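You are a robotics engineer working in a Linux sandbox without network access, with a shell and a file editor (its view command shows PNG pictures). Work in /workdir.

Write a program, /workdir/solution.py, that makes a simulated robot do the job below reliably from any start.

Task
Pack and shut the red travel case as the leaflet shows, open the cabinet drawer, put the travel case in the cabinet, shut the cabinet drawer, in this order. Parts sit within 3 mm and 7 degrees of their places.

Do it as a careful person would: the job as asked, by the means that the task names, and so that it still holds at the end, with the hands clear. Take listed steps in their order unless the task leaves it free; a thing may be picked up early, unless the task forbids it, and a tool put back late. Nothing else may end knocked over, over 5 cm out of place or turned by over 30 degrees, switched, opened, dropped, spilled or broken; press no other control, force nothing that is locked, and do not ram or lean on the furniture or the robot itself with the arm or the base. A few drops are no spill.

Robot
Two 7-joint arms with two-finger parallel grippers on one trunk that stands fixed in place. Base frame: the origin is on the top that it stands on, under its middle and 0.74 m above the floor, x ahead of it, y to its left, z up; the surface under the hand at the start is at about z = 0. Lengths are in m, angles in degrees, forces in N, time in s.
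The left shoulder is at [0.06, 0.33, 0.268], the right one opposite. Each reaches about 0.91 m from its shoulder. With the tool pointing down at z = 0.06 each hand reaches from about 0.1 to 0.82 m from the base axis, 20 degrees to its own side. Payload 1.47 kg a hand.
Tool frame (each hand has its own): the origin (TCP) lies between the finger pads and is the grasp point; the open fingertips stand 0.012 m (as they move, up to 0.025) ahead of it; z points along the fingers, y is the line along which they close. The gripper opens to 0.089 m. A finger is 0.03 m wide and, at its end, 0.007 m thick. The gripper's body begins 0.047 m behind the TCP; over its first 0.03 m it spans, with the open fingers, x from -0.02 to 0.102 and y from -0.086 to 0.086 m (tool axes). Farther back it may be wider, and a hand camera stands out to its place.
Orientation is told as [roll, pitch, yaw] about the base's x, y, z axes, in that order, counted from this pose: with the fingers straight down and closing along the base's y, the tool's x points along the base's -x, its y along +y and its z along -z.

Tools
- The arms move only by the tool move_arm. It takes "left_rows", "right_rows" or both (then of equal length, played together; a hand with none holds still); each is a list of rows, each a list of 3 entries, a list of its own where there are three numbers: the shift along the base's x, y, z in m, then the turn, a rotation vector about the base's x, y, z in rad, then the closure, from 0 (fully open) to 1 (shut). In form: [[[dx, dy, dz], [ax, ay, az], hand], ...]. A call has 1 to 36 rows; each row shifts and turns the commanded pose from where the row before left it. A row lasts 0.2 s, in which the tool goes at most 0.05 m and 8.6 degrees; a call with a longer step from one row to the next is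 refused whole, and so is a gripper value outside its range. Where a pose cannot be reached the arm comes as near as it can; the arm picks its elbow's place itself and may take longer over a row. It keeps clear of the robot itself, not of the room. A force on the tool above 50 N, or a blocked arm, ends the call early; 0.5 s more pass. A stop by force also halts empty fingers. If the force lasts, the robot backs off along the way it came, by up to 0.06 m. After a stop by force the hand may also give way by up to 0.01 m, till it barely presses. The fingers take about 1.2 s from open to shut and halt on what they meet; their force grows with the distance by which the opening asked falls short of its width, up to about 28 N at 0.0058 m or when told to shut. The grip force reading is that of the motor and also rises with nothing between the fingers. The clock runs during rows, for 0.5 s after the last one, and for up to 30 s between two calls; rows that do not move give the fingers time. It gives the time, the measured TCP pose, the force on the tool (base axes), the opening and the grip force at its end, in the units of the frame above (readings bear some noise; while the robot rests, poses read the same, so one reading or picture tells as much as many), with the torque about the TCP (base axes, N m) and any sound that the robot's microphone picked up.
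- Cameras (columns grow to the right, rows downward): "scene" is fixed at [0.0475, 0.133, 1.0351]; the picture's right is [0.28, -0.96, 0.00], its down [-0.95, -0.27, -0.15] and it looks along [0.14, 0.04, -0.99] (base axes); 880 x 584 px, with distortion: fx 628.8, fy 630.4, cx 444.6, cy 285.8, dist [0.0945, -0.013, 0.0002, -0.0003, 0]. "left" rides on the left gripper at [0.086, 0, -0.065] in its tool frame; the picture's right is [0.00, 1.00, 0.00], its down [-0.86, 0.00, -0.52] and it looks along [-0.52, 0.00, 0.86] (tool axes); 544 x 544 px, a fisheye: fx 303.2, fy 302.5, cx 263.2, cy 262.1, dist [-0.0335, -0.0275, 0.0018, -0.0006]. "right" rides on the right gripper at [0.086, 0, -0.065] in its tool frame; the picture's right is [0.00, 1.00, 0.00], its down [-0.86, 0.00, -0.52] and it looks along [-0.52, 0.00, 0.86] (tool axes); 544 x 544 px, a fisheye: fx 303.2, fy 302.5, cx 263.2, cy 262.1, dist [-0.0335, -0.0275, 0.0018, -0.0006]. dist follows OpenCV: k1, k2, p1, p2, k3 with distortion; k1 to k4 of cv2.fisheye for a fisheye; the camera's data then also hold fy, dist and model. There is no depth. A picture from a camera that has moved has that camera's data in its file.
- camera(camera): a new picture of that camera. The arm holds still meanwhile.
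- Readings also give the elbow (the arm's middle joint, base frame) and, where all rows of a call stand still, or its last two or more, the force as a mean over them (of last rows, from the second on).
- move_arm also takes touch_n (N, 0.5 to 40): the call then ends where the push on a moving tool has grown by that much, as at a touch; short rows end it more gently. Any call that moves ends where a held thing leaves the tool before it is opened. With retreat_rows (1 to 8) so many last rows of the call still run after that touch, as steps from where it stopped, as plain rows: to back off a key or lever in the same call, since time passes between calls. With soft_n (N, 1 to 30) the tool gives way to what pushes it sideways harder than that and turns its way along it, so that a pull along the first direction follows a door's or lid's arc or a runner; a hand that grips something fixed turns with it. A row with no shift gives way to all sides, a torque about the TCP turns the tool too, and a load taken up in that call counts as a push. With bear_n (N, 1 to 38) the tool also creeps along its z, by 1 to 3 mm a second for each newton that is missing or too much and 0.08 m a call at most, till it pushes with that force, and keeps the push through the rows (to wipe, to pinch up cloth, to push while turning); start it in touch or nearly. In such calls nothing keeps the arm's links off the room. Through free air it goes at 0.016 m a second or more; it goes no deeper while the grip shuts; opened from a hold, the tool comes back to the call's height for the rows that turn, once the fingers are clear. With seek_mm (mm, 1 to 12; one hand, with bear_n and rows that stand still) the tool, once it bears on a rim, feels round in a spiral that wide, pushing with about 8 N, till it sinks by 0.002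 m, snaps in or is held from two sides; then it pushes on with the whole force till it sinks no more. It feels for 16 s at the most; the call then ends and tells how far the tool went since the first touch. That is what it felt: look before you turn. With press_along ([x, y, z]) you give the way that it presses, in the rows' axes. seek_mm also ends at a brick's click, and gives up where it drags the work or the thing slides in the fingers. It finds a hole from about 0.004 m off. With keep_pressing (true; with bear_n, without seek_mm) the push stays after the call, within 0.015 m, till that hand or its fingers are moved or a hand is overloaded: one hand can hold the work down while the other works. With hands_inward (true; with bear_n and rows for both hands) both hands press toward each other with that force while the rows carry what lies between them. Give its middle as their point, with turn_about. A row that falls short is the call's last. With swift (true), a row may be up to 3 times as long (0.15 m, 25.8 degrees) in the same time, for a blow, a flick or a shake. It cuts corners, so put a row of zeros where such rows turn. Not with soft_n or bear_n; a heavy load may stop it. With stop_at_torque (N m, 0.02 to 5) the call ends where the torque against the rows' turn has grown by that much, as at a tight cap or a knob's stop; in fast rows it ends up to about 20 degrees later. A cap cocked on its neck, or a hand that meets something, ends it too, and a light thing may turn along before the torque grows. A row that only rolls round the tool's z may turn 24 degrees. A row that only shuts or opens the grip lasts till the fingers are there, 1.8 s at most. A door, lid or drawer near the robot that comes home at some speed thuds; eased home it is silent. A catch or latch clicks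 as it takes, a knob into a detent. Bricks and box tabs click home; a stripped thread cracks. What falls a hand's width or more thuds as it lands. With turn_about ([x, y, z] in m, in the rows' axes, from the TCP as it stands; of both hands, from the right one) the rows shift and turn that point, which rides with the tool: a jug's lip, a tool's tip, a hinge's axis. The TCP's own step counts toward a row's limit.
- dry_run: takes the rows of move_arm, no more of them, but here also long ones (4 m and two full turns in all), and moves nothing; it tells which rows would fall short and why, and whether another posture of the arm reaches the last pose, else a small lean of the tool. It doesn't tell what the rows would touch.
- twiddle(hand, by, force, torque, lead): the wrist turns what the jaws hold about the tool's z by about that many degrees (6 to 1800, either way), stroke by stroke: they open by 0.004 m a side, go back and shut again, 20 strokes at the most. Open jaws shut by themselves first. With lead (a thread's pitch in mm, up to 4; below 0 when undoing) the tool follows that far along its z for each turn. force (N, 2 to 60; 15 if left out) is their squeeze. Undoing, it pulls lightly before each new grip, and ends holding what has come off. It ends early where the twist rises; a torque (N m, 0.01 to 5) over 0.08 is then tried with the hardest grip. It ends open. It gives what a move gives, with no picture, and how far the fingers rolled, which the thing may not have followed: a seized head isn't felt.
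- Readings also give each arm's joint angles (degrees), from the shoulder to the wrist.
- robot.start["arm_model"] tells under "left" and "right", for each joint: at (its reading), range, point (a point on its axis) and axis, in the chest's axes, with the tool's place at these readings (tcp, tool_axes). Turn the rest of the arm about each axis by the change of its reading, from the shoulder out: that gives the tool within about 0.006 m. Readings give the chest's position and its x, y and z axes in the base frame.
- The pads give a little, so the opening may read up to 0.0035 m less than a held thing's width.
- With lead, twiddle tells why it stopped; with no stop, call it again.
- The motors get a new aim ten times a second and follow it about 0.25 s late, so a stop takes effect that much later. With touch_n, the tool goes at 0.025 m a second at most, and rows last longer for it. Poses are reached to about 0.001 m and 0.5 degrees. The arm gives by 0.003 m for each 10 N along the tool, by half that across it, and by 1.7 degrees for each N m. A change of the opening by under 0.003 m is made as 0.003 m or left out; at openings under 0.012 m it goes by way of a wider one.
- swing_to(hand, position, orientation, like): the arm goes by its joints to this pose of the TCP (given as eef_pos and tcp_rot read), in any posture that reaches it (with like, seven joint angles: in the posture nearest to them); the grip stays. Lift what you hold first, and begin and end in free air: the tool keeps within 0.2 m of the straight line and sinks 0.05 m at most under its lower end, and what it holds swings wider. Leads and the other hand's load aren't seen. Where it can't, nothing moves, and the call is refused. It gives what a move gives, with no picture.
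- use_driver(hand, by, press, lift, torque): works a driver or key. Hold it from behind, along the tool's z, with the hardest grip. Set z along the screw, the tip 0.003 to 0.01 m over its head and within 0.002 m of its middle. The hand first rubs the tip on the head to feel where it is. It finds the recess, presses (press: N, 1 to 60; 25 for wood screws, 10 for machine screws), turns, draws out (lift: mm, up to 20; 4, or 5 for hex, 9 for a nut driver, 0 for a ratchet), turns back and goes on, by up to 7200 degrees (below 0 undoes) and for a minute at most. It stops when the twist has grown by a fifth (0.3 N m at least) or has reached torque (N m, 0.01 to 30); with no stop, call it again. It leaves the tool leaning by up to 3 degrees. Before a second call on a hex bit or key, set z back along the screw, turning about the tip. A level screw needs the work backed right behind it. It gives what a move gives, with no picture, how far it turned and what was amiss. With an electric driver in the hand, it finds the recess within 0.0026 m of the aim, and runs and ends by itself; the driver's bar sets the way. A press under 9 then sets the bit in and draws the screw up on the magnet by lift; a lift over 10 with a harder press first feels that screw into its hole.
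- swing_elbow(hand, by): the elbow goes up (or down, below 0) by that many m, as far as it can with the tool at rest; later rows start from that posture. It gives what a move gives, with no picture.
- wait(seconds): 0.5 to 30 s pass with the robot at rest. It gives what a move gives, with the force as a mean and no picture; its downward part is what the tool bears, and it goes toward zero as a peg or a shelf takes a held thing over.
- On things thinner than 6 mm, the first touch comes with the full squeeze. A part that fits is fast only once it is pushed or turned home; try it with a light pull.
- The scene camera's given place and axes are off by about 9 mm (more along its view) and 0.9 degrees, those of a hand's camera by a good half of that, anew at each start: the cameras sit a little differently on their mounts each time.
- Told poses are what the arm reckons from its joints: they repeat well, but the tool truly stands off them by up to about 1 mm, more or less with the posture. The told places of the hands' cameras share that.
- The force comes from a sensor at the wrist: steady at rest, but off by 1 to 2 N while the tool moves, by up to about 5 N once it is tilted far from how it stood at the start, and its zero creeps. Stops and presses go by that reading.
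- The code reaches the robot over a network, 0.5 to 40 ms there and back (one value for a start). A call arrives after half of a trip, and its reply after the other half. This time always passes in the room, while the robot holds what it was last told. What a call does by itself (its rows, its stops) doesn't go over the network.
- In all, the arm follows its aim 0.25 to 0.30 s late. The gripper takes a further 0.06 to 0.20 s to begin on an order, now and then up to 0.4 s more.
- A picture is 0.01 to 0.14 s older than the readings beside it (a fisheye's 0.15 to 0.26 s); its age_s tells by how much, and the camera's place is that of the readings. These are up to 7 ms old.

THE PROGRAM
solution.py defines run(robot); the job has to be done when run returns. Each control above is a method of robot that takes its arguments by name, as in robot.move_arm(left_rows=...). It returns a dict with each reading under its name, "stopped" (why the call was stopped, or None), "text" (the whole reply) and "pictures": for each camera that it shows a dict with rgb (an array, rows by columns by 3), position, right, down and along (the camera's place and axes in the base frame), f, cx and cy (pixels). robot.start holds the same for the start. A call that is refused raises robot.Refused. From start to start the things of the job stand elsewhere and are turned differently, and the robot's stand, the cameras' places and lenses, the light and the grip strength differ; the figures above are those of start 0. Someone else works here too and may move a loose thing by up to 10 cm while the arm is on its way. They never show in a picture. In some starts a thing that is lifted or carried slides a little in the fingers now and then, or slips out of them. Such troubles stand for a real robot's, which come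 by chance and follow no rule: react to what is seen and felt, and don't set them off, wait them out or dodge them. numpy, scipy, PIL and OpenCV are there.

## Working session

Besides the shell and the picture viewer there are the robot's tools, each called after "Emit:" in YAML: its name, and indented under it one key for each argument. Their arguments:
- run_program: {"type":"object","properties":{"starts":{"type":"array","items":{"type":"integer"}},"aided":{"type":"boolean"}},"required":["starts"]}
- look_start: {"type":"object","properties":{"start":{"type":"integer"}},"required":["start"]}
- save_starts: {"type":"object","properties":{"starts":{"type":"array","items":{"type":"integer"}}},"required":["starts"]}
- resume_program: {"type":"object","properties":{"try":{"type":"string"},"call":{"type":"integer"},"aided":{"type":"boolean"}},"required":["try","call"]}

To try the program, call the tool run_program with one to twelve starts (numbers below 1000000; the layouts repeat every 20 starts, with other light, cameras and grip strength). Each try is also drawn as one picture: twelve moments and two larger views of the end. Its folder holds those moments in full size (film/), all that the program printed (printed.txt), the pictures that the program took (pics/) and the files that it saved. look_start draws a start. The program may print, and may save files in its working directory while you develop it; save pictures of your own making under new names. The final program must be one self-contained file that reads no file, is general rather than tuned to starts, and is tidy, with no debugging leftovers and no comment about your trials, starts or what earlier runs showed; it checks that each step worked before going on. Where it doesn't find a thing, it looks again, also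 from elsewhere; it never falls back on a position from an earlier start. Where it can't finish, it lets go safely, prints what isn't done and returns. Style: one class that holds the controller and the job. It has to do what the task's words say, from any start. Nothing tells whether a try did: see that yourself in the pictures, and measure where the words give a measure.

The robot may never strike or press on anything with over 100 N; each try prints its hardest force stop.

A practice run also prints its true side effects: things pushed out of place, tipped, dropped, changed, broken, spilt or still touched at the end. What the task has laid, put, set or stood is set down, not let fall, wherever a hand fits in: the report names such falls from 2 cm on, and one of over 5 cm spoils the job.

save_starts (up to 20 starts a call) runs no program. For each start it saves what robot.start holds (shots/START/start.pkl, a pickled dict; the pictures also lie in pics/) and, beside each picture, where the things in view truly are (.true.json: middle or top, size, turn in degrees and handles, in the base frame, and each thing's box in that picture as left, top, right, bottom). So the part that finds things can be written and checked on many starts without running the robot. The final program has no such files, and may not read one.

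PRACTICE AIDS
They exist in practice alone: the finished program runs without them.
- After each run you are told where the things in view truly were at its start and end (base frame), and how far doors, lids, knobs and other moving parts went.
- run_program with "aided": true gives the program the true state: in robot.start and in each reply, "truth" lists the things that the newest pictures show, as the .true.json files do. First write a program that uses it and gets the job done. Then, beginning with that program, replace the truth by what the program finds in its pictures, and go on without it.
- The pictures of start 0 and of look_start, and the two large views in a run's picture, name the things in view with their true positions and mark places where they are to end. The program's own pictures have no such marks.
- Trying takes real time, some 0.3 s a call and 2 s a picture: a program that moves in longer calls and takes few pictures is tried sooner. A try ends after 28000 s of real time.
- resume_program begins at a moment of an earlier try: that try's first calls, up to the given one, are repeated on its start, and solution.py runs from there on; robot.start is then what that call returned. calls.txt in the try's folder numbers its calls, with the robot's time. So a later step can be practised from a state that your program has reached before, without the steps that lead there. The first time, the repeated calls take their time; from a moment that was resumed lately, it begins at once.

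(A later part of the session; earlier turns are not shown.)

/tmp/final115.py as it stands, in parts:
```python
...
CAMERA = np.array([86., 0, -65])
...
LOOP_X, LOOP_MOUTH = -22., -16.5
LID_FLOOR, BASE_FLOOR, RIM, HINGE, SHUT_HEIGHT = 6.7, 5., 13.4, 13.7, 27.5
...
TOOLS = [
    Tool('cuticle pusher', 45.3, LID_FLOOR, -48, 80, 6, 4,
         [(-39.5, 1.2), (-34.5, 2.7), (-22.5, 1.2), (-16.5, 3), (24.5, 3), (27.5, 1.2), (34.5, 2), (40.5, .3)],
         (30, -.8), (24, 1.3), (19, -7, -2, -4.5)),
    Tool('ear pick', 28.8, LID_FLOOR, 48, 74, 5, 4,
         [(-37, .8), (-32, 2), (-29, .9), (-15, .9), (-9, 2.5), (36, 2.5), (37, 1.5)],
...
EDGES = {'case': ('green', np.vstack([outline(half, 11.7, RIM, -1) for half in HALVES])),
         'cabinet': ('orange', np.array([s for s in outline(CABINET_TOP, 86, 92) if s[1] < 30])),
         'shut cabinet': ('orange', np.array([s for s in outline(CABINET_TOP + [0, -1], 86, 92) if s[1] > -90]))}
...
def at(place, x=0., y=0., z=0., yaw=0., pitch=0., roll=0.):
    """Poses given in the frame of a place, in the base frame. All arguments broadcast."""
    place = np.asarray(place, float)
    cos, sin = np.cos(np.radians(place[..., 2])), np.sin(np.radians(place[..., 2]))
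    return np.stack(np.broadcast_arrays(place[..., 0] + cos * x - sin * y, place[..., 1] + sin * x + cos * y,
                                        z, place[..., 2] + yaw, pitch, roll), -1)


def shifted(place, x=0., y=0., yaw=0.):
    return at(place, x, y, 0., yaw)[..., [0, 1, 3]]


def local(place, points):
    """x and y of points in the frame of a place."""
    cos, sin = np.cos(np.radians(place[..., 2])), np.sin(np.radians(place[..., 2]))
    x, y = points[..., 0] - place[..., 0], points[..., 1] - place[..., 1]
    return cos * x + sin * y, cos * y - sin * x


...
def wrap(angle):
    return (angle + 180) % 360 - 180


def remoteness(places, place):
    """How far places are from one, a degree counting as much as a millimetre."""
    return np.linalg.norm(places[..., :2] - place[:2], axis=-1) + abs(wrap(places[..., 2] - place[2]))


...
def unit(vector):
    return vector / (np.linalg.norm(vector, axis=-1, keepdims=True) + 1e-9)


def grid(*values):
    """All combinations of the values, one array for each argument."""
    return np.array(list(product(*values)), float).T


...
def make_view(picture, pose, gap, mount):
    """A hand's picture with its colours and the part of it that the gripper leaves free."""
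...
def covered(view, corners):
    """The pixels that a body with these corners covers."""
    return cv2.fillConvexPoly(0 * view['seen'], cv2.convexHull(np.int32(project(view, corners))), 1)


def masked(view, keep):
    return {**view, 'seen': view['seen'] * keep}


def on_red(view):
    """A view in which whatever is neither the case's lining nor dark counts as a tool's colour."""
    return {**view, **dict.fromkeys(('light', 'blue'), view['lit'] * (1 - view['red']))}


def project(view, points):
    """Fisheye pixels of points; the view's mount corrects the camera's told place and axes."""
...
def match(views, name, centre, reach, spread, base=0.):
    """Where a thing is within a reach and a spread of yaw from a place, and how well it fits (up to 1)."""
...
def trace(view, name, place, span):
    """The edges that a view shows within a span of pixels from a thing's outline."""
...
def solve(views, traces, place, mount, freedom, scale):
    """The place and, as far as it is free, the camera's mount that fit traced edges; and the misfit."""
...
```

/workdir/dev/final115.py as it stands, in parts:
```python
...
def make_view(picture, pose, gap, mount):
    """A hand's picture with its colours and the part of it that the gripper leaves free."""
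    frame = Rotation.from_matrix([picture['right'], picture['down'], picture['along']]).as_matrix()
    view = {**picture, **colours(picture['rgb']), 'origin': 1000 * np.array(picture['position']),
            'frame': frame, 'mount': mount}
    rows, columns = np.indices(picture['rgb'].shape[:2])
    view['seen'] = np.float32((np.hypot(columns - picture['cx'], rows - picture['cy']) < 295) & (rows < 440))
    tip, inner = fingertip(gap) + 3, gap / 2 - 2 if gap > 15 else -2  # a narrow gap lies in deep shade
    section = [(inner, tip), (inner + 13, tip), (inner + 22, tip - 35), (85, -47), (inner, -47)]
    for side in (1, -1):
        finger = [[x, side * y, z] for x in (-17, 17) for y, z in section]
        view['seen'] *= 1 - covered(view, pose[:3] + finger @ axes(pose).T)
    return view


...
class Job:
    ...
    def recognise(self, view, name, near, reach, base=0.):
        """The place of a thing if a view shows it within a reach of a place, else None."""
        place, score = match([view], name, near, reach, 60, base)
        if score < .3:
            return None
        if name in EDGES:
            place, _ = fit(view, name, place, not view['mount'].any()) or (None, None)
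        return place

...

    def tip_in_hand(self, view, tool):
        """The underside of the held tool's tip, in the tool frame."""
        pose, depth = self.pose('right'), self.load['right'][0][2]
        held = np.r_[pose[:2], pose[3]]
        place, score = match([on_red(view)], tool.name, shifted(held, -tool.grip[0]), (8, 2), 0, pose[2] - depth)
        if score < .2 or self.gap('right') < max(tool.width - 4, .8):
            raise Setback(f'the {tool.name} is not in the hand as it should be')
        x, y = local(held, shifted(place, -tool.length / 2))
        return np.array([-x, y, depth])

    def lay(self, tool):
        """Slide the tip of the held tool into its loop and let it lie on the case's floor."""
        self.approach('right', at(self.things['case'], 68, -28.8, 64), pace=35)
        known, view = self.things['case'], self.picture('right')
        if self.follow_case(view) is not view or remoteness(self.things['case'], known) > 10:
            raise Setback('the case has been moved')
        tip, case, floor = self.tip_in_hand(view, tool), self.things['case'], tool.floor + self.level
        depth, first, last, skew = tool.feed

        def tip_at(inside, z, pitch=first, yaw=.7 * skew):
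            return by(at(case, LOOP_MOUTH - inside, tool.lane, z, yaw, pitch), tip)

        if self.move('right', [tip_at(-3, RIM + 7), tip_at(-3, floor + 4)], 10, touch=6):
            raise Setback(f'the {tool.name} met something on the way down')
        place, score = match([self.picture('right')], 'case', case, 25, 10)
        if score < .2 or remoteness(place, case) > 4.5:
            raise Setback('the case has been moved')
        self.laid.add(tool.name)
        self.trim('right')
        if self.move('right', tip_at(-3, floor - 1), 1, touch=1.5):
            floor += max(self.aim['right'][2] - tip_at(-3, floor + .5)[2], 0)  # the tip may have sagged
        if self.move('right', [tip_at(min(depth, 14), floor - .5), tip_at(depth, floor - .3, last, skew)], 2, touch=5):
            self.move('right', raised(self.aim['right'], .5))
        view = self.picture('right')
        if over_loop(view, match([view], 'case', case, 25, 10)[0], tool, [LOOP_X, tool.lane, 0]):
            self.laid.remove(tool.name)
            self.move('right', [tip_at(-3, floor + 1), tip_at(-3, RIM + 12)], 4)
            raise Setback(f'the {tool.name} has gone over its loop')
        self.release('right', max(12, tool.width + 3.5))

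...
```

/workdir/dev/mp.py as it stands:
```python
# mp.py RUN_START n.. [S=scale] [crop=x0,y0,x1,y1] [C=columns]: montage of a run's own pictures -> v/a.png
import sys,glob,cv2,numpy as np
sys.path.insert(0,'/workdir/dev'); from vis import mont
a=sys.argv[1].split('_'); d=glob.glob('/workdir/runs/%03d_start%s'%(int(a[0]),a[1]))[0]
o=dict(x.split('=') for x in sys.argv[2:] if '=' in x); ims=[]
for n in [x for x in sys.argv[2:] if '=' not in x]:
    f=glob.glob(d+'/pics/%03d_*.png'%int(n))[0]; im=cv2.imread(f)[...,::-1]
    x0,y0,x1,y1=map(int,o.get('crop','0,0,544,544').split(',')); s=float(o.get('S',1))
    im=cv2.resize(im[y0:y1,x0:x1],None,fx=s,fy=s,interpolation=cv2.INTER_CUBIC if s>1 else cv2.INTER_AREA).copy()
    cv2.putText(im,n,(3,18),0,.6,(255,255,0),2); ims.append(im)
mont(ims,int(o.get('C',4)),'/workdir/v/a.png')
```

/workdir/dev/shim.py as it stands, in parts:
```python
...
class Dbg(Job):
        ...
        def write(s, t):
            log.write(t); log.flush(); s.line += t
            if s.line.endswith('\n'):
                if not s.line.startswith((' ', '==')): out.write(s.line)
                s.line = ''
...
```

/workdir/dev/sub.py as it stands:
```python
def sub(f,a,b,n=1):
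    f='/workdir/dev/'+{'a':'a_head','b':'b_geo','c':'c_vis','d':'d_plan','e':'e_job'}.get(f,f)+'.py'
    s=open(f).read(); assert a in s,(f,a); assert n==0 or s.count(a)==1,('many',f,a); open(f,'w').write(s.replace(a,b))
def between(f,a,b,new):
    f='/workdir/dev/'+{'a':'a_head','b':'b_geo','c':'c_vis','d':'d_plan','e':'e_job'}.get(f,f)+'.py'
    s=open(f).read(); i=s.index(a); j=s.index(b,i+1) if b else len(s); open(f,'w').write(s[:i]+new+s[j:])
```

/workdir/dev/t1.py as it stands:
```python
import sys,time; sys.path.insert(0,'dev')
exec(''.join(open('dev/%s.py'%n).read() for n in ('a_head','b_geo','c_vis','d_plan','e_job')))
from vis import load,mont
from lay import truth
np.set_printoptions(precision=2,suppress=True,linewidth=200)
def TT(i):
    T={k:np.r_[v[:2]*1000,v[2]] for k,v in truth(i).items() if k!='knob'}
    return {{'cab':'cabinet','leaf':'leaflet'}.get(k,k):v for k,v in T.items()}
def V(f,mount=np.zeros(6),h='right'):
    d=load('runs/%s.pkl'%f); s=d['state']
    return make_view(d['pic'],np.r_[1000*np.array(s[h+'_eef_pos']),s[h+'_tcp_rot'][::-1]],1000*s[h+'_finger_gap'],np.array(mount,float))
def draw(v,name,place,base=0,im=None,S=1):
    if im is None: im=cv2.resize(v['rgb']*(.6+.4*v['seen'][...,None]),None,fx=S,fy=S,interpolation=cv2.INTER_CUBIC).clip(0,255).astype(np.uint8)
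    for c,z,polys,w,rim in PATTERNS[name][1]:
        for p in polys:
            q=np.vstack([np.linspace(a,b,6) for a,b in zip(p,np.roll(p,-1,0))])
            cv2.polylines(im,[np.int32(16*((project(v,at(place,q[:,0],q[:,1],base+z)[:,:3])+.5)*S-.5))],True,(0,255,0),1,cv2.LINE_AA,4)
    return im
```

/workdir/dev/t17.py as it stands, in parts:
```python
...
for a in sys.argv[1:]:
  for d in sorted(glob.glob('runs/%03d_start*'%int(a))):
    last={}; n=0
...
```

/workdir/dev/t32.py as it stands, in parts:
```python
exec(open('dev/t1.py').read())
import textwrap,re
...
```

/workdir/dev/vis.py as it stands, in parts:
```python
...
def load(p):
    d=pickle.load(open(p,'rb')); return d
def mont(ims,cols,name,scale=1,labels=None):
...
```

View /workdir/runs/115_start219/film.png

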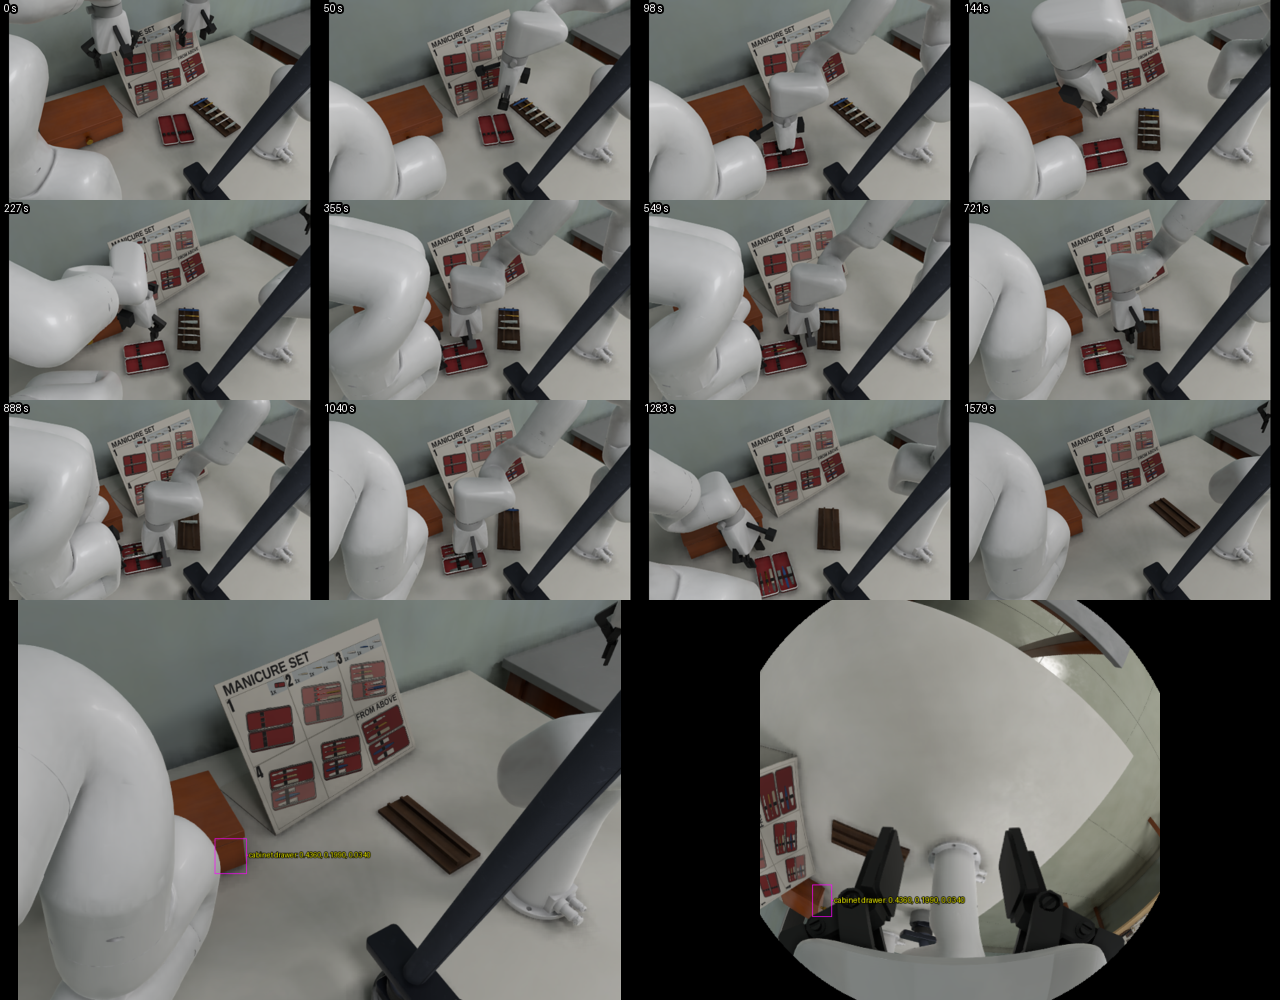

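```bash
cd /workdir && cat > dev/ver.py <<'E'
# ver.py RUN: measure the packed tools in the last picture of the open case of each try -> v/a.png
exec(open('dev/t1.py').read())
import glob,json
np.set_printoptions(precision=1)
def view_of(f):
    j=json.load(open(f[:-3]+'json')); j['rgb']=cv2.imread(f)[...,::-1].copy()
    r,d,a=(np.array(j[k]) for k in('right','down','along'))
    y=r; x=-.86*d-.52*a; z=-.52*d+.86*a; x,z=unit(x),unit(z)
    M=np.c_[x,y,z]; e=Rotation.from_matrix(M*[-1,1,-1]).as_euler('ZYX',degrees=True)
    p=1000*np.array(j['position'])-M@CAMERA
    return make_view(j,np.r_[p,e],12,np.zeros(6))
ims=[]
for d in sorted(glob.glob('runs/%03d_start*'%int(sys.argv[1]))):
    files=sorted(glob.glob(d+'/pics/*_*.png'),key=lambda f:int(f.split('/')[-1].split('_')[0]))[::-1]
    shown=0
    for f in files[:45]:
        if 'scene' in f: continue
        v=view_of(f); o=v['origin']
        if o[2]>260: continue
        place,s=match([v],'case',np.r_[o[:2],0],40,180)
        if s<.45: continue
        mount=np.zeros(6); ok=True
        for span in (12,6,3,2,2):
            e=trace({**v,'mount':mount},'case',place,span)
            if len(e[0])<60: ok=False;break
            place,mount,mis=solve([v],[e],place,mount,1,max(.5,span/5))
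        if not ok or mis>.6: continue
        v['mount']=mount; out=[]
        for t in TOOLS:
            lining=at(place,*grid(np.linspace(-66,66,5),np.sign(t.lane)*np.array([4,53.5]),[RIM]))
            loop=at(place,*grid((-27.5,-16),t.lane+np.array([-9,9]),(t.floor,t.floor+t.height+2)))
            ins=masked(on_red(v),covered(v,lining[:,:3])*(1-covered(v,loop[:,:3])))
            p,sc=match([ins],t.name,shifted(place,LOOP_X,t.lane),(10,5),10,t.floor)
            x,y=local(place,p); out.append((x-LOOP_X,y-t.lane,wrap(p[2]-place[2]),sc))
        out=np.array(out)
        if out[:,3].min()<.15: continue
        print(d[5:],f.split('/')[-1],' | '.join('%4.1f %4.1f %4.1f'%tuple(r[:3]) for r in out),' max %.1f mm %.1f deg'%(np.hypot(out[:,0],out[:,1]).max(),abs(out[:,2]).max()))
        yy,xx=np.mgrid[-60:60:1/2.2,-74:74:1/2.2]
        px=project(v,at(place,xx,-yy,9.)[...,:3]).astype(np.float32)
        im=cv2.remap(v['rgb'],px,None,cv2.INTER_CUBIC); cv2.putText(im,d.split('start')[1],(230,20),0,.6,(255,255,0),2); ims.append(im)
        break
    else: print(d,'no picture')
mont(ims,4,'/workdir/v/a.png')
E
time python dev/ver.py 115
```

```text
115_start212 825_right.png  0.4  0.0 -0.5 |  0.4 -0.4  0.5 | -0.0  0.8  1.5 |  1.2 -0.4  0.0 |  1.6  1.2 -1.0 |  1.6  1.2 -1.0  max 2.0 mm 1.5 deg
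115_start213 561_right.png -1.2  0.4  1.5 |  0.4 -0.8  1.0 | -0.0  0.8  2.5 |  0.8  0.0  0.0 |  0.8  0.8 -0.5 |  0.8  0.4  0.0  max 1.3 mm 2.5 deg
runs/115_start214 no picture
115_start215 657_right.png -0.4  0.4 -2.5 |  0.4 -1.2  0.0 |  1.2  0.4  2.0 |  0.4  0.0  0.0 |  0.8  0.4  0.0 |  0.0 -0.0  0.0  max 1.3 mm 2.5 deg
115_start216 865_right.png  1.2  0.0 -1.0 |  0.8 -1.2  0.0 |  1.2  0.8  0.0 |  0.4  0.8  0.0 |  1.2  1.2 -1.0 |  0.8  0.8  0.0  max 1.7 mm 1.0 deg
115_start217 588_right.png -1.2  0.0  0.0 |  0.0 -1.2  0.0 |  0.0  0.8  0.0 | -0.0  0.8  0.0 |  0.8  0.4 -2.0 |  0.8 -0.0  0.0  max 1.2 mm 2.0 deg
115_start218 893_right.png  0.4  0.8 -2.0 |  2.0 -0.4  1.0 |  1.6  0.8  1.5 |  2.4  0.0  0.0 |  1.2  1.2  0.0 |  0.8  0.8 -0.5  max 2.4 mm 2.0 deg
115_start219 940_left.png -2.0 -0.4 -1.0 |  0.4 -0.4  0.0 |  0.8  0.4  0.0 |  1.2  0.4  0.0 |  0.8  1.2 -1.0 |  1.2  1.2  1.0  max 2.0 mm 1.0 deg
115_start220 645_right.png  0.4  0.4 -2.0 |  1.6 -0.8  0.5 |  0.8  0.8  0.0 |  1.2  0.4  0.0 |  1.2  1.2  0.0 |  0.4  0.4  0.0  max 1.8 mm 2.0 deg
115_start221 795_right.png -0.4  0.4 -1.5 |  1.2 -0.4  0.0 |  1.6  0.8  2.5 |  1.6  0.0  0.0 |  1.6  0.8  0.0 | -0.8  0.8  0.0  max 1.8 mm 2.5 deg
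115_start222 740_right.png -0.4  0.4 -1.5 |  1.6 -0.8  1.0 |  1.2  0.4  1.5 |  1.6  0.0  0.0 |  1.2  0.8 -1.0 |  2.0  0.4  0.0  max 2.0 mm 1.5 deg
115_start223 792_right.png  0.8  0.4 -1.5 |  0.8 -1.2  0.5 |  0.0  0.4  1.0 |  0.0 -0.0  0.0 |  0.8  0.8  0.0 |  1.2  0.4  0.0  max 1.4 mm 1.5 deg
real	1m6.920s
user	1m5.467s
sys	0m0.644s
```

View /workdir/v/a.png

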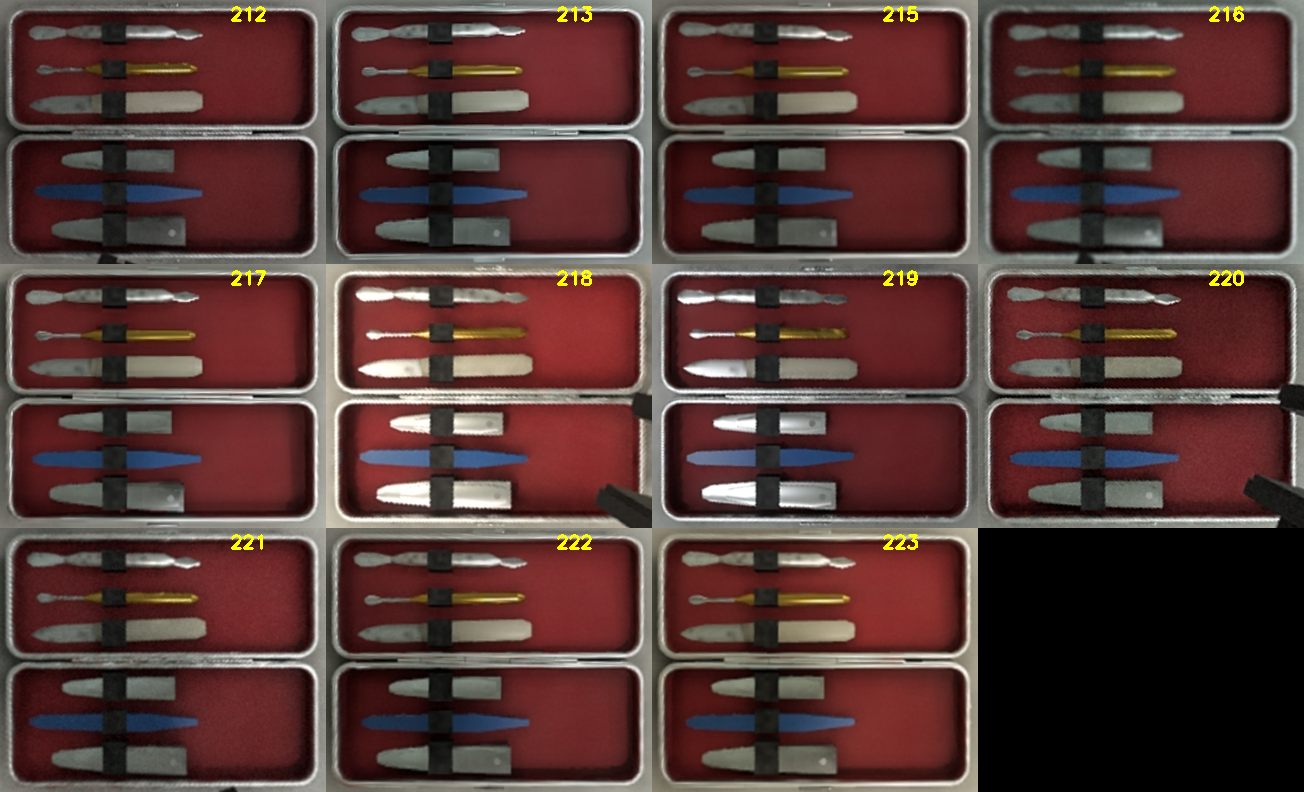

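```bash
cd /workdir && ls runs/115_start214/pics | grep png | sort -n | tail -22 | tr '\n' ' '; echo; ls v | head -80 | tr '\n' ' '; ls runs | head -12
```

```text
584_right.png 596_right.png 606_right.png 619_right.png 624_right.png 628_right.png 632_right.png 636_right.png 640_right.png 644_right.png 648_right.png 654_right.png 685_right.png 698_left.png 702_left.png 718_left.png 722_left.png 726_left.png 742_left.png 747_left.png 763_right.png 786_right.png 
a.png b.png lay.png m0.png m1.png 002_start1
003_start1
004_start1
005_start1
006_start1
007_start1
008_start1
009_start9
010_start19
011_start13
012_start13
013_start13
```

```bash
cd /workdir && python dev/mp.py 115_214 644 648 654 685 698 742 747 763 S=.6; ls runs/002_start1 runs/003_start1 runs/004_start1 | head -70 | tr '\n' ' '
```

```text
runs/002_start1: pics  runs/003_start1: calls.txt case_far.pkl film film.png pics printed.txt solution.py  runs/004_start1: calls.txt case_far.pkl case_far2.pkl case_far3.pkl case_low.pkl case_obl.pkl case_side.pkl case_top.pkl case_top2.pkl film film.png pics printed.txt rack_a.pkl rack_b.pkl rack_c.pkl rack_d.pkl rack_far.pkl rack_far2.pkl rack_far3.pkl solution.py 
```

View /workdir/v/a.png

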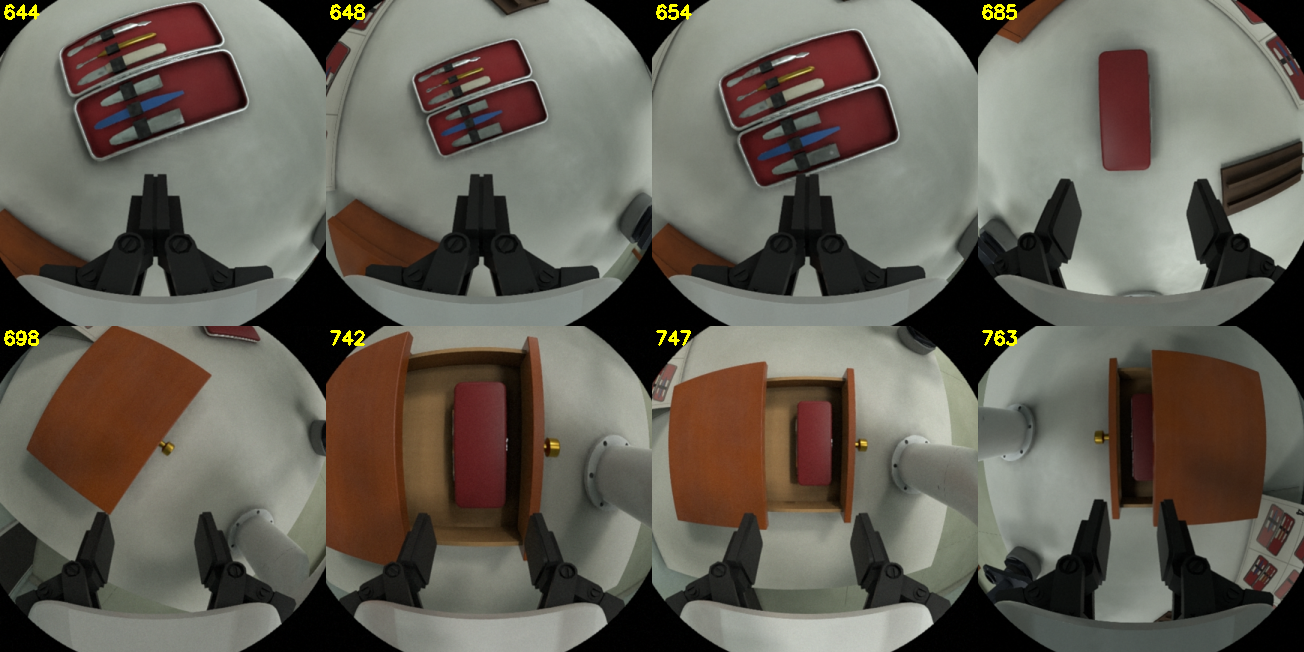

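```bash
cd /workdir && python - <<'E'
s=open('dev/ver.py').read()
s=s.replace("    for f in files[:45]:","    for f,flip in product(files[:45],(0,180)):").replace("        if s<.45: continue\n","        if s<.45: continue\n        place=place+[0,0,flip]\n")
s=s.replace("'runs/%03d_start*'%int(sys.argv[1])","'runs/%03d_start%s'%(int(sys.argv[1]),(sys.argv[2:] or '*')[0])")
open('dev/ver.py','w').write(s)
E
python dev/ver.py 115 214; ls runs/003_start1/pics runs/005_start1 runs/005_start1/pics | tr '\n' ' '
```

```text
runs/115_start214 no picture
runs/003_start1/pics: 000_left.json 000_left.png 000_right.json 000_right.png 000_scene.json 000_scene.png 003_right.json 003_right.png  runs/005_start1: calls.txt ext1.pkl ext2.pkl ext3.pkl film film.png fing0.pkl fing100.pkl fing50.pkl fing70.pkl fing80.pkl fing90.pkl leaf_2.pkl leaf_3.pkl leaf_4.pkl leaf_5.pkl leaf_6.pkl leaf_6b.pkl leaf_6c.pkl leaf_all.pkl pics printed.txt side0.pkl side1.pkl side2.pkl side3.pkl side4.pkl side5.pkl solution.py  runs/005_start1/pics: 000_left.json 000_left.png 000_right.json 000_right.png 000_scene.json 000_scene.png 004_right.json 004_right.png 007_right.json 007_right.png 009_right.json 009_right.png 011_right.json 011_right.png 013_right.json 013_right.png 016_right.json 016_right.png 018_right.json 018_right.png 020_right.json 020_right.png 024_right.json 024_right.png 026_right.json 026_right.png 028_right.json 028_right.png 030_right.json 030_right.png 032_right.json 032_right.png 035_right.json 035_right.png 044_right.json 044_right.png 050_right.json 050_right.png 056_right.json 056_right.png 062_right.json 062_right.png 067_right.json 067_right.png 073_right.json 073_right.png 079_left.json 079_left.png 082_left.json 082_left.png 084_left.json 084_left.png Traceback (most recent call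 last):
  File "/workdir/dev/ver.py", line 44, in <module>
    mont(ims,4,'/workdir/v/a.png')
    ~~~~^^^^^^^^^^^^^^^^^^^^^^^^^^
  File "/workdir/dev/vis.py", line 6, in mont
    H=max(i.shape[0] for i in ims); W=max(i.shape[1] for i in ims)
ValueError: max() iterable argument is empty
```

```bash
cd /workdir && sed -i 's/np.r_\[o\[:2\],0\],40,180)/np.r_[o[:2],0],70,180)/; s/if o\[2\]>260: continue/if o[2]>270: continue/; s/len(e\[0\])<60/len(e[0])<50/' dev/ver.py && cat > /tmp/d.py <<'E'
s=open('dev/ver.py').read()
exec(s[:s.index('ims=[]')])
for n in (644,648,654):
    v=view_of('runs/115_start214/pics/%d_right.png'%n); o=v['origin']
    place,sc=match([v],'case',np.r_[o[:2],0],70,180); print(o,place,sc)
    mount=np.zeros(6)
    for span in (12,6,3,2,2):
        e=trace({**v,'mount':mount},'case',place,span); place,mount,mis=solve([v],[e],place,mount,1,max(.5,span/5)); print(len(e[0]),mis)
E
python /tmp/d.py; python - <<'E'
import sys; sys.path.insert(0,'dev')
from vis import load,mont
import cv2
ims=[cv2.resize(load('runs/005_start1/%s.pkl'%n)['pic']['rgb'],None,fx=1.2,fy=1.2,interpolation=cv2.INTER_CUBIC) for n in ('leaf_6','leaf_6b')]
mont(ims,2,'/workdir/v/b.png')
E
```

```text
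[356.3 -46.  159.4] [ 380.9  -82.8 -140. ] 0.34317976
125 0.23940570605302347
126 0.2082298670608082
128 0.18259660278748885
128 0.21476451682801048
128 0.21938511485025977
[361.6 -59.3 229.9] [ 379.9  -81.4 -139. ] 0.4459694
128 0.1177331460017374
128 0.017062992959992446
128 0.026622832425045997
128 0.03800588450523312
128 0.040515718883738214
[371.4 -71.8 170. ] [ 378.6  -80.4 -139. ] 0.37461877
120 0.15427648182757564
120 0.11781051658138053
121 0.02865574825166025
121 0.02700510156527445
121 0.03102681955754855
```

View /workdir/v/b.png

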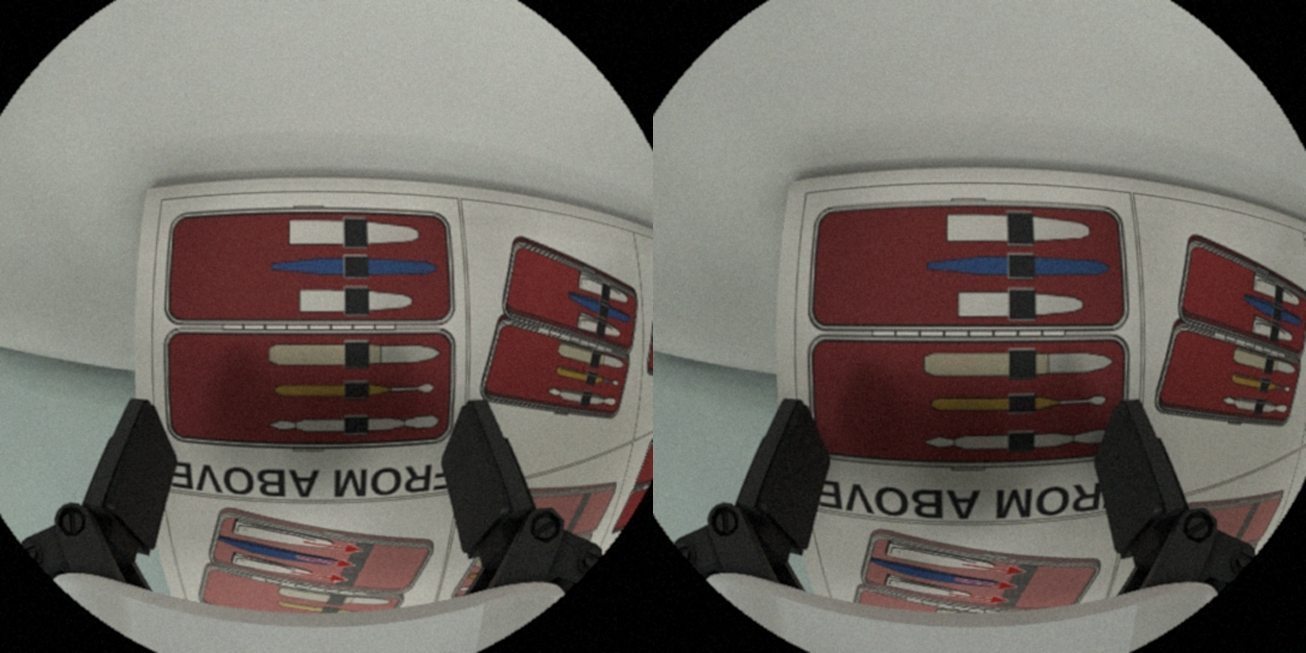

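```bash
cd /workdir && cat > /tmp/leaf.py <<'E'
import sys; sys.path.insert(0,'dev')
from vis import load,mont
import cv2,numpy as np
from scipy.ndimage import gaussian_filter1d
p=load('runs/005_start1/leaf_6.pkl')['pic']
K=np.array([[p['f'],0,p['cx']],[0,p['fy'],p['cy']],[0,0,1]]); D=np.array(p['dist'])
K2=np.array([[900,0,600],[0,900,400],[0,0,1.]])
u=cv2.fisheye.undistortImage(p['rgb'],K,D,Knew=K2,new_size=(1200,900))
f=cv2.GaussianBlur(u.astype(np.float32),(0,0),1.5)+1
red=(f[...,0]/f[...,1]>1.5).astype(np.uint8)
n,lab,st,ce=cv2.connectedComponentsWithStats(red)
big=sorted(range(1,n),key=lambda k:-st[k,4])[:2]
m=np.isin(lab,big).astype(np.uint8)
hull=cv2.convexHull(np.argwhere(m)[:,::-1].astype(np.int32))
M=cv2.fillConvexPoly(np.zeros_like(m),hull,1); c=cv2.findContours(M,cv2.RETR_EXTERNAL,cv2.CHAIN_APPROX_NONE)[0][0][:,0].astype(np.float32)
x0,y0,w,h=cv2.boundingRect(hull)
def line(sel): 
    vx,vy,x,y=cv2.fitLine(c[sel],cv2.DIST_HUBER,0,.01,.01)[:,0]; return np.cross([x,y,1],[x+vx,y+vy,1])
mx=(c[:,0]>x0+.15*w)&(c[:,0]<x0+.85*w); my=(c[:,1]>y0+.15*h)&(c[:,1]<y0+.85*h)
T,B,L,R=line(mx&(c[:,1]<y0+h/2)),line(mx&(c[:,1]>y0+h/2)),line(my&(c[:,0]<x0+w/2)),line(my&(c[:,0]>x0+w/2))
P=np.array([np.cross(a,b) for a,b in((T,L),(T,R),(B,R),(B,L))]); P=(P[:,:2]/P[:,2:]).astype(np.float32)
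S=8; Q=np.float32([[67.4,-54.2],[-67.4,-54.2],[-67.4,54.2],[67.4,54.2]])*[S,-S]+[74*S,60*S]
im=cv2.warpPerspective(u,cv2.getPerspectiveTransform(P,Q.astype(np.float32)),(148*S,120*S),flags=cv2.INTER_CUBIC)
g=cv2.GaussianBlur(im.astype(np.float32),(0,0),2)+1; notred=g[...,0]/g[...,1]<1.55
for name,y,Ln in (('pusher',45.3,80),('ear',28.8,74),('file',12.3,80),('finger',-12.3,52),('tweez',-28.8,78),('toe',-45.3,62)):
    row=notred[int((60-y)*S)-8:int((60-y)*S)+9].any(0); xs=np.nonzero(row)[0]/S-74; xs=xs[(xs>-65.5)&(xs<40)]
    dark=g[int((60-y)*S)-8:int((60-y)*S)+9].mean(0).max(-1); d=np.nonzero(dark<48)[0]/S-74; d=d[abs(d+22)<10]
    print(name,'ends %.1f %.1f middle %.1f length %.1f (%d)'%(xs.min(),xs.max(),(xs.min()+xs.max())/2,np.ptp(xs),Ln),'loop %.1f'%((d.min()+d.max())/2))
E
python /tmp/leaf.py
python - <<'E'
import glob,re,numpy as np
lo=[]
for f in sorted(glob.glob('/workdir/runs/1[01]*/log.txt')):
    step=None; sc=[]
    for l in open(f):
        if l.startswith('=='): step=int(l.split()[1])
        if step==11 and l.strip().startswith('match case'): sc.append(float(l.split()[-1]))
    if sc: lo.append((min(sc),np.median(sc),f.split('/')[3]))
lo.sort(); print(len(lo)); print(lo[:14]); print(np.median([l[0] for l in lo]))
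E
```

```text
pusher ends -62.5 17.9 middle -22.3 length 80.4 (80) loop -22.2
ear ends -59.4 15.2 middle -22.1 length 74.6 (74) loop -22.2
file ends -62.1 18.4 middle -21.9 length 80.5 (80) loop -22.2
finger ends -48.6 4.5 middle -22.1 length 53.1 (52) loop -22.2
tweez ends -61.5 17.2 middle -22.1 length 78.8 (78) loop -22.2
toe ends -53.5 9.5 middle -22.0 length 63.0 (62) loop -22.2
33
[(0.34, np.float64(0.45), '111_start164'), (0.38, np.float64(0.51), '114_start171'), (0.38, np.float64(0.52), '112_start168'), (0.38, np.float64(0.525), '111_start160'), (0.38, np.float64(0.57), '111_start143'), (0.39, np.float64(0.52), '111_start150'), (0.39, np.float64(0.53), '111_start167'), (0.39, np.float64(0.5349999999999999), '111_start149'), (0.39, np.float64(0.54), '114_start198'), (0.39, np.float64(0.5549999999999999), '114_start176'), (0.39, np.float64(0.58), '110_start144'), (0.39, np.float64(0.585), '112_start162'), (0.39, np.float64(0.59), '112_start180'), (0.4, np.float64(0.54), '114_start166')]
0.4
```

```bash
cd /workdir && python - <<'E'
import glob,re,numpy as np
A=[];B=[];S={}
for f in sorted(glob.glob('/workdir/runs/*/log.txt')):
    if int(f.split('/')[3][:3])<80: continue
    step=None; L=[l.strip() for l in open(f)]
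    for i,l in enumerate(L):
        if l.startswith('=='): step=l.split(' ',2)[2].split(' call')[0]
        m=re.match(r'match (.*?) \[.* (-?[\d.]+)$',l)
        if not m: continue
        n,s=m[1],float(m[2])
        if n=='case' and i+1<len(L) and any(x.startswith('match shut case') for x in L[i+1:i+3]) and step=='shut the case': A.append((s,f.split('/')[3],L[i+1][:40]))
        if step!='find the things': S.setdefault((n,step if n in('case','shut case') and not step.startswith('pack') else ''),[]).append(s)
print(len(A),sorted(A)[::-1][:8])
for k,v in sorted(S.items()): print(k,len(v),np.percentile(v,[0,1,5,25,50]).round(2))
E
```

```text
98 [(-0.08, '088_start125', 'match shut case [ 418.7    0.9 -146.2] d'), (-0.09, '114_start171', 'match shut case [ 315.4 -150.3 -120.4] d'), (-0.09, '112_start180', 'match shut case [339.5  85.2 165. ] d [-'), (-0.09, '096_start147', 'match shut case [201.7 -67.5  29.9] d [-'), (-0.09, '088_start126', 'match shut case [ 337.6 -113.9 -136.4] d'), (-0.09, '087_start119', 'match shut case [182.9  90.9 -14.6] d [5'), (-0.09, '080_start75', 'match shut case [ 358.4    1.6 -137.6] d'), (-0.1, '114_start177', 'match shut case [ 371.4 -214.7 -140.2] d')]
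('cabinet', '') 355 [0.29 0.46 0.55 0.62 0.77]
('case', '') 3387 [-0.26  0.32  0.44  0.59  0.69]
('case', "calibrate the left hand's camera") 762 [0.28 0.61 0.72 0.87 0.94]
('case', "calibrate the right hand's camera") 784 [0.27 0.56 0.75 0.87 0.94]
('case', 'check the packing') 567 [-0.05  0.37  0.39  0.47  0.56]
('case', 'feel the height of the case') 86 [0.75 0.88 0.93 0.96 0.97]
('case', 'make room to work') 304 [0.41 0.61 0.93 0.96 0.98]
('case', 'shut the case') 390 [-0.21 -0.17 -0.12  0.04  0.55]
('cuticle pusher', '') 1074 [-0.76 -0.72 -0.69  0.    0.56]
('drawer', '') 674 [0.05 0.06 0.06 0.06 0.74]
('ear pick', '') 802 [-0.79 -0.68 -0.43  0.48  0.58]
('fingernail clipper', '') 773 [-0.82 -0.33 -0.3   0.52  0.6 ]
('knob', '') 318 [0.36 0.46 0.5  0.54 0.56]
('nail file', '') 724 [-0.5   0.53  0.57  0.62  0.65]
('rest', '') 609 [-0.38  0.45  0.67  0.74  0.78]
('shut cabinet', '') 322 [0.6  0.66 0.68 0.8  0.9 ]
('shut case', "clear the drawer's way") 14 [0.63 0.64 0.67 0.77 0.88]
('shut case', 'put the case in the drawer') 242 [-0.35 -0.27  0.    0.86  0.9 ]
('shut case', 'shut the case') 98 [-0.37  0.44  0.75  0.85  0.88]
('toenail clipper', '') 730 [-0.82 -0.69  0.43  0.55  0.62]
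('tweezers', '') 841 [-0.85 -0.83 -0.79  0.65  0.67]
```

```bash
cd /workdir && python - <<'E'
import glob,re,numpy as np
S={}
for f in sorted(glob.glob('/workdir/runs/*/log.txt')):
    if int(f.split('/')[3][:3])<96: continue
    step=None; L=[l.strip() for l in open(f)]; z=0
    for i,l in enumerate(L):
        if l.startswith('=='): step=l.split(' ',2)[2].split(' call')[0]
        if l.startswith('pic'): z=float(l.split('[')[1].split()[2])
        m=re.match(r'match (.*?) \[.* (-?[\d.]+)$',l)
        if not m or not step.startswith(('pack','check')): continue
        n,s=m[1],float(m[2])
        if n=='case': S.setdefault((step,'low' if z<55 else 'mid' if 60<z<68 else 'high'),[]).append((s,f.split('/')[3]))
for k,v in sorted(S.items()): v.sort(); print(k,len(v),v[:3],v[len(v)//2][0])
E
```

```text
('check the packing', 'high') 258 [(0.34, '111_start164'), (0.37, '096_start151'), (0.38, '096_start147')] 0.56
('pack the cuticle pusher', 'high') 233 [(0.49, '111_start164'), (0.52, '111_start160'), (0.52, '112_start168')] 0.89
('pack the cuticle pusher', 'low') 88 [(0.63, '111_start154'), (0.65, '111_start154'), (0.7, '111_start159')] 0.8
('pack the cuticle pusher', 'mid') 53 [(0.81, '111_start154'), (0.87, '114_start198'), (0.88, '096_start141')] 0.92
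('pack the ear pick', 'high') 155 [(0.64, '111_start160'), (0.66, '096_start158'), (0.66, '096_start158')] 0.88
('pack the ear pick', 'low') 83 [(0.63, '111_start154'), (0.65, '111_start154'), (0.68, '111_start145')] 0.75
('pack the ear pick', 'mid') 48 [(0.78, '111_start154'), (0.81, '111_start145'), (0.82, '096_start141')] 0.87
('pack the fingernail clipper', 'high') 159 [(0.59, '111_start160'), (0.61, '111_start150'), (0.61, '114_start171')] 0.69
('pack the fingernail clipper', 'low') 80 [(0.52, '111_start143'), (0.52, '111_start150'), (0.52, '111_start155')] 0.6
('pack the fingernail clipper', 'mid') 46 [(0.65, '111_start154'), (0.67, '096_start141'), (0.67, '111_start145')] 0.73
('pack the nail file', 'high') 150 [(0.68, '104_start144'), (0.69, '111_start160'), (0.7, '104_start153')] 0.82
('pack the nail file', 'low') 82 [(0.6, '111_start154'), (0.6, '111_start154'), (0.65, '110_start153')] 0.69
('pack the nail file', 'mid') 47 [(0.66, '111_start154'), (0.7, '111_start145'), (0.71, '096_start141')] 0.76
('pack the toenail clipper', 'high') 144 [(0.39, '111_start164'), (0.4, '111_start160'), (0.41, '096_start151')] 0.5
('pack the toenail clipper', 'low') 80 [(0.46, '111_start154'), (0.48, '111_start145'), (0.48, '111_start154')] 0.53
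('pack the toenail clipper', 'mid') 45 [(0.54, '111_start154'), (0.56, '111_start145'), (0.58, '096_start141')] 0.63
('pack the tweezers', 'high') 188 [(0.38, '111_start164'), (0.4, '111_start164'), (0.41, '111_start160')] 0.5
('pack the tweezers', 'low') 80 [(0.3, '111_start160'), (0.31, '111_start164'), (0.31, '114_start418')] 0.44
('pack the tweezers', 'mid') 45 [(0.53, '111_start154'), (0.54, '096_start141'), (0.54, '111_start145')] 0.59
```

```bash
cd /workdir && python - <<'E'
exec(open('dev/sub.py').read())
sub('e','''        if score < .3:
            return None
        if name in EDGES:''','''        if score < (.15 if name == 'case' else .3):  # packed tools hide much of the case's lining
            return None
        if name in EDGES:''')
sub('e','if score < .2 or remoteness(place, case) > 4.5:','if score < .1 or remoteness(place, case) > 4.5:')
import glob,re,numpy as np
S={}
for f in sorted(glob.glob('/workdir/runs/*/log.txt')):
    if int(f.split('/')[3][:3])<90: continue
    L=[l.strip() for l in open(f)]
    for i,l in enumerate(L[:-2]):
        m=re.match(r'match (.*?) \[.* (-?[\d.]+)$',l)
        if not m or m[1] in('case','rest','cabinet','leaflet','shut case','shut cabinet','drawer','knob'): continue
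        n,s=m[1],float(m[2]); nx=L[i+1].split()[0]
        if nx=='match' and L[i+1].startswith('match '+n): S.setdefault(('berth',n),[]).append((s,f.split('/')[3]))
        elif nx in('lie_of','tip_in_hand'): S.setdefault((nx,n),[]).append((s,f.split('/')[3]))
for k,v in sorted(S.items()): v.sort(); print(k,len(v),[(s,r[:3]+r[9:]) for s,r in v[:5]],v[len(v)//2][0])
E
```

```text
('berth', 'cuticle pusher') 180 [(-0.74, '111160'), (-0.71, '105144'), (-0.71, '105144'), (-0.7, '103144'), (-0.7, '105144')] -0.52
('berth', 'ear pick') 53 [(-0.43, '111143'), (-0.41, '111143'), (-0.41, '111143'), (-0.4, '111143'), (0.51, '111143')] 0.61
('berth', 'fingernail clipper') 60 [(-0.72, '111155'), (-0.69, '111155'), (-0.32, '095130'), (-0.32, '095130'), (-0.31, '095130')] 0.69
('berth', 'nail file') 47 [(0.63, '112168'), (0.64, '111143'), (0.65, '110153'), (0.66, '096157'), (0.66, '111154')] 0.74
('berth', 'toenail clipper') 52 [(-0.72, '114198'), (-0.7, '114198'), (0.01, '112175'), (0.02, '112175'), (0.47, '112175')] 0.65
('berth', 'tweezers') 55 [(-0.83, '096142'), (-0.82, '096142'), (-0.82, '096142'), (-0.81, '096142'), (-0.8, '111164')] 0.75
('tip_in_hand', 'cuticle pusher') 53 [(0.42, '096151'), (0.44, '103151'), (0.45, '111152'), (0.45, '111154'), (0.45, '114438')] 0.49
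('tip_in_hand', 'ear pick') 48 [(0.41, '111152'), (0.42, '110153'), (0.42, '112162'), (0.42, '112175'), (0.44, '096142')] 0.49
('tip_in_hand', 'fingernail clipper') 47 [(0.27, '111152'), (0.32, '110153'), (0.34, '112187'), (0.35, '112162'), (0.36, '111143')] 0.47
('tip_in_hand', 'nail file') 47 [(0.54, '096147'), (0.54, '096158'), (0.55, '096151'), (0.55, '111154'), (0.56, '096140')] 0.58
('tip_in_hand', 'toenail clipper') 45 [(0.39, '110153'), (0.41, '111152'), (0.42, '110153'), (0.42, '112162'), (0.43, '112187')] 0.52
('tip_in_hand', 'tweezers') 45 [(0.32, '111154'), (0.33, '111152'), (0.34, '112162'), (0.35, '096158'), (0.35, '111155')] 0.38
```

```bash
cd /workdir && grep -n -B4 "lie_of" runs/114_start179/log.txt | head -14; python - <<'E'
import glob,re,numpy as np
S={}
for f in sorted(glob.glob('/workdir/runs/*/log.txt')):
    if int(f.split('/')[3][:3])<90: continue
    L=[l.strip() for l in open(f)]
    for i,l in enumerate(L[:-3]):
        m=re.match(r'match (.*?) \[.* (-?[\d.]+)$',l)
        if not m or m[1] in('case','rest','cabinet','leaflet','shut case','shut cabinet','drawer','knob'): continue
        n,s=m[1],float(m[2])
        if L[i-1].startswith('fit case') and not L[i+1].startswith('tip_in'): S.setdefault(n,[]).append((s,f.split('/')[3]))
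for k,v in sorted(S.items()): v.sort(); print(k,len(v),[(s,r[:3]+r[9:]) for s,r in v[:7]],v[len(v)//2][0])
E
```

```text
134-    match case [ 227.1   60.3 -107.4] d [-3.   1.   1.5] 0.92
135-    fit case (array([ 226.7,   60.5, -107.8]), 116)
136-    match cuticle pusher [ 264.1   38.  -113.3] d [10.  -2.8 -5.5] 0.68
137-    true lie [10.3 42.7 -5. ]
138:  lie_of cuticle pusher [10.  42.5 -5.5]
--
149-    match case [ 226.4   60.3 -107.9] d [-0.  0.  0.] 0.95
150-    fit case (array([ 227. ,   60.5, -107.4]), 128)
151-    match cuticle pusher [ 277.7   66.8 -107.4] d [-21.2   1.2   0. ] 0.61
152-    true lie [-21.6  47.1   0. ]
153:  lie_of cuticle pusher [-21.2  46.5   0. ]
--
180-    match case [ 226.9   62.1 -107.4] d [-2.  0.  0.] 0.85
181-    fit case (array([ 227.3,   62.1, -106.7]), 112)
cuticle pusher 211 [(0.48, '105144'), (0.49, '105144'), (0.5, '105153'), (0.5, '105153'), (0.51, '111160'), (0.51, '111164'), (0.52, '111164')] 0.6
ear pick 196 [(0.0, '104153'), (0.25, '104153'), (0.27, '104153'), (0.49, '104153'), (0.56, '096142'), (0.56, '096142'), (0.56, '096146')] 0.6
fingernail clipper 183 [(0.51, '111164'), (0.55, '114418'), (0.55, '114418'), (0.55, '114418'), (0.56, '111164'), (0.57, '096151'), (0.57, '096151')] 0.61
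nail file 193 [(0.53, '111164'), (0.54, '111164'), (0.55, '111164'), (0.57, '104144'), (0.58, '104144'), (0.58, '111160'), (0.58, '114418')] 0.65
toenail clipper 185 [(0.48, '111164'), (0.51, '111164'), (0.54, '111164'), (0.56, '111160'), (0.56, '111160'), (0.56, '114418'), (0.57, '112184')] 0.63
tweezers 225 [(0.62, '111164'), (0.63, '096157'), (0.63, '111164'), (0.63, '111164'), (0.63, '111164'), (0.63, '111164'), (0.64, '096146')] 0.67
```

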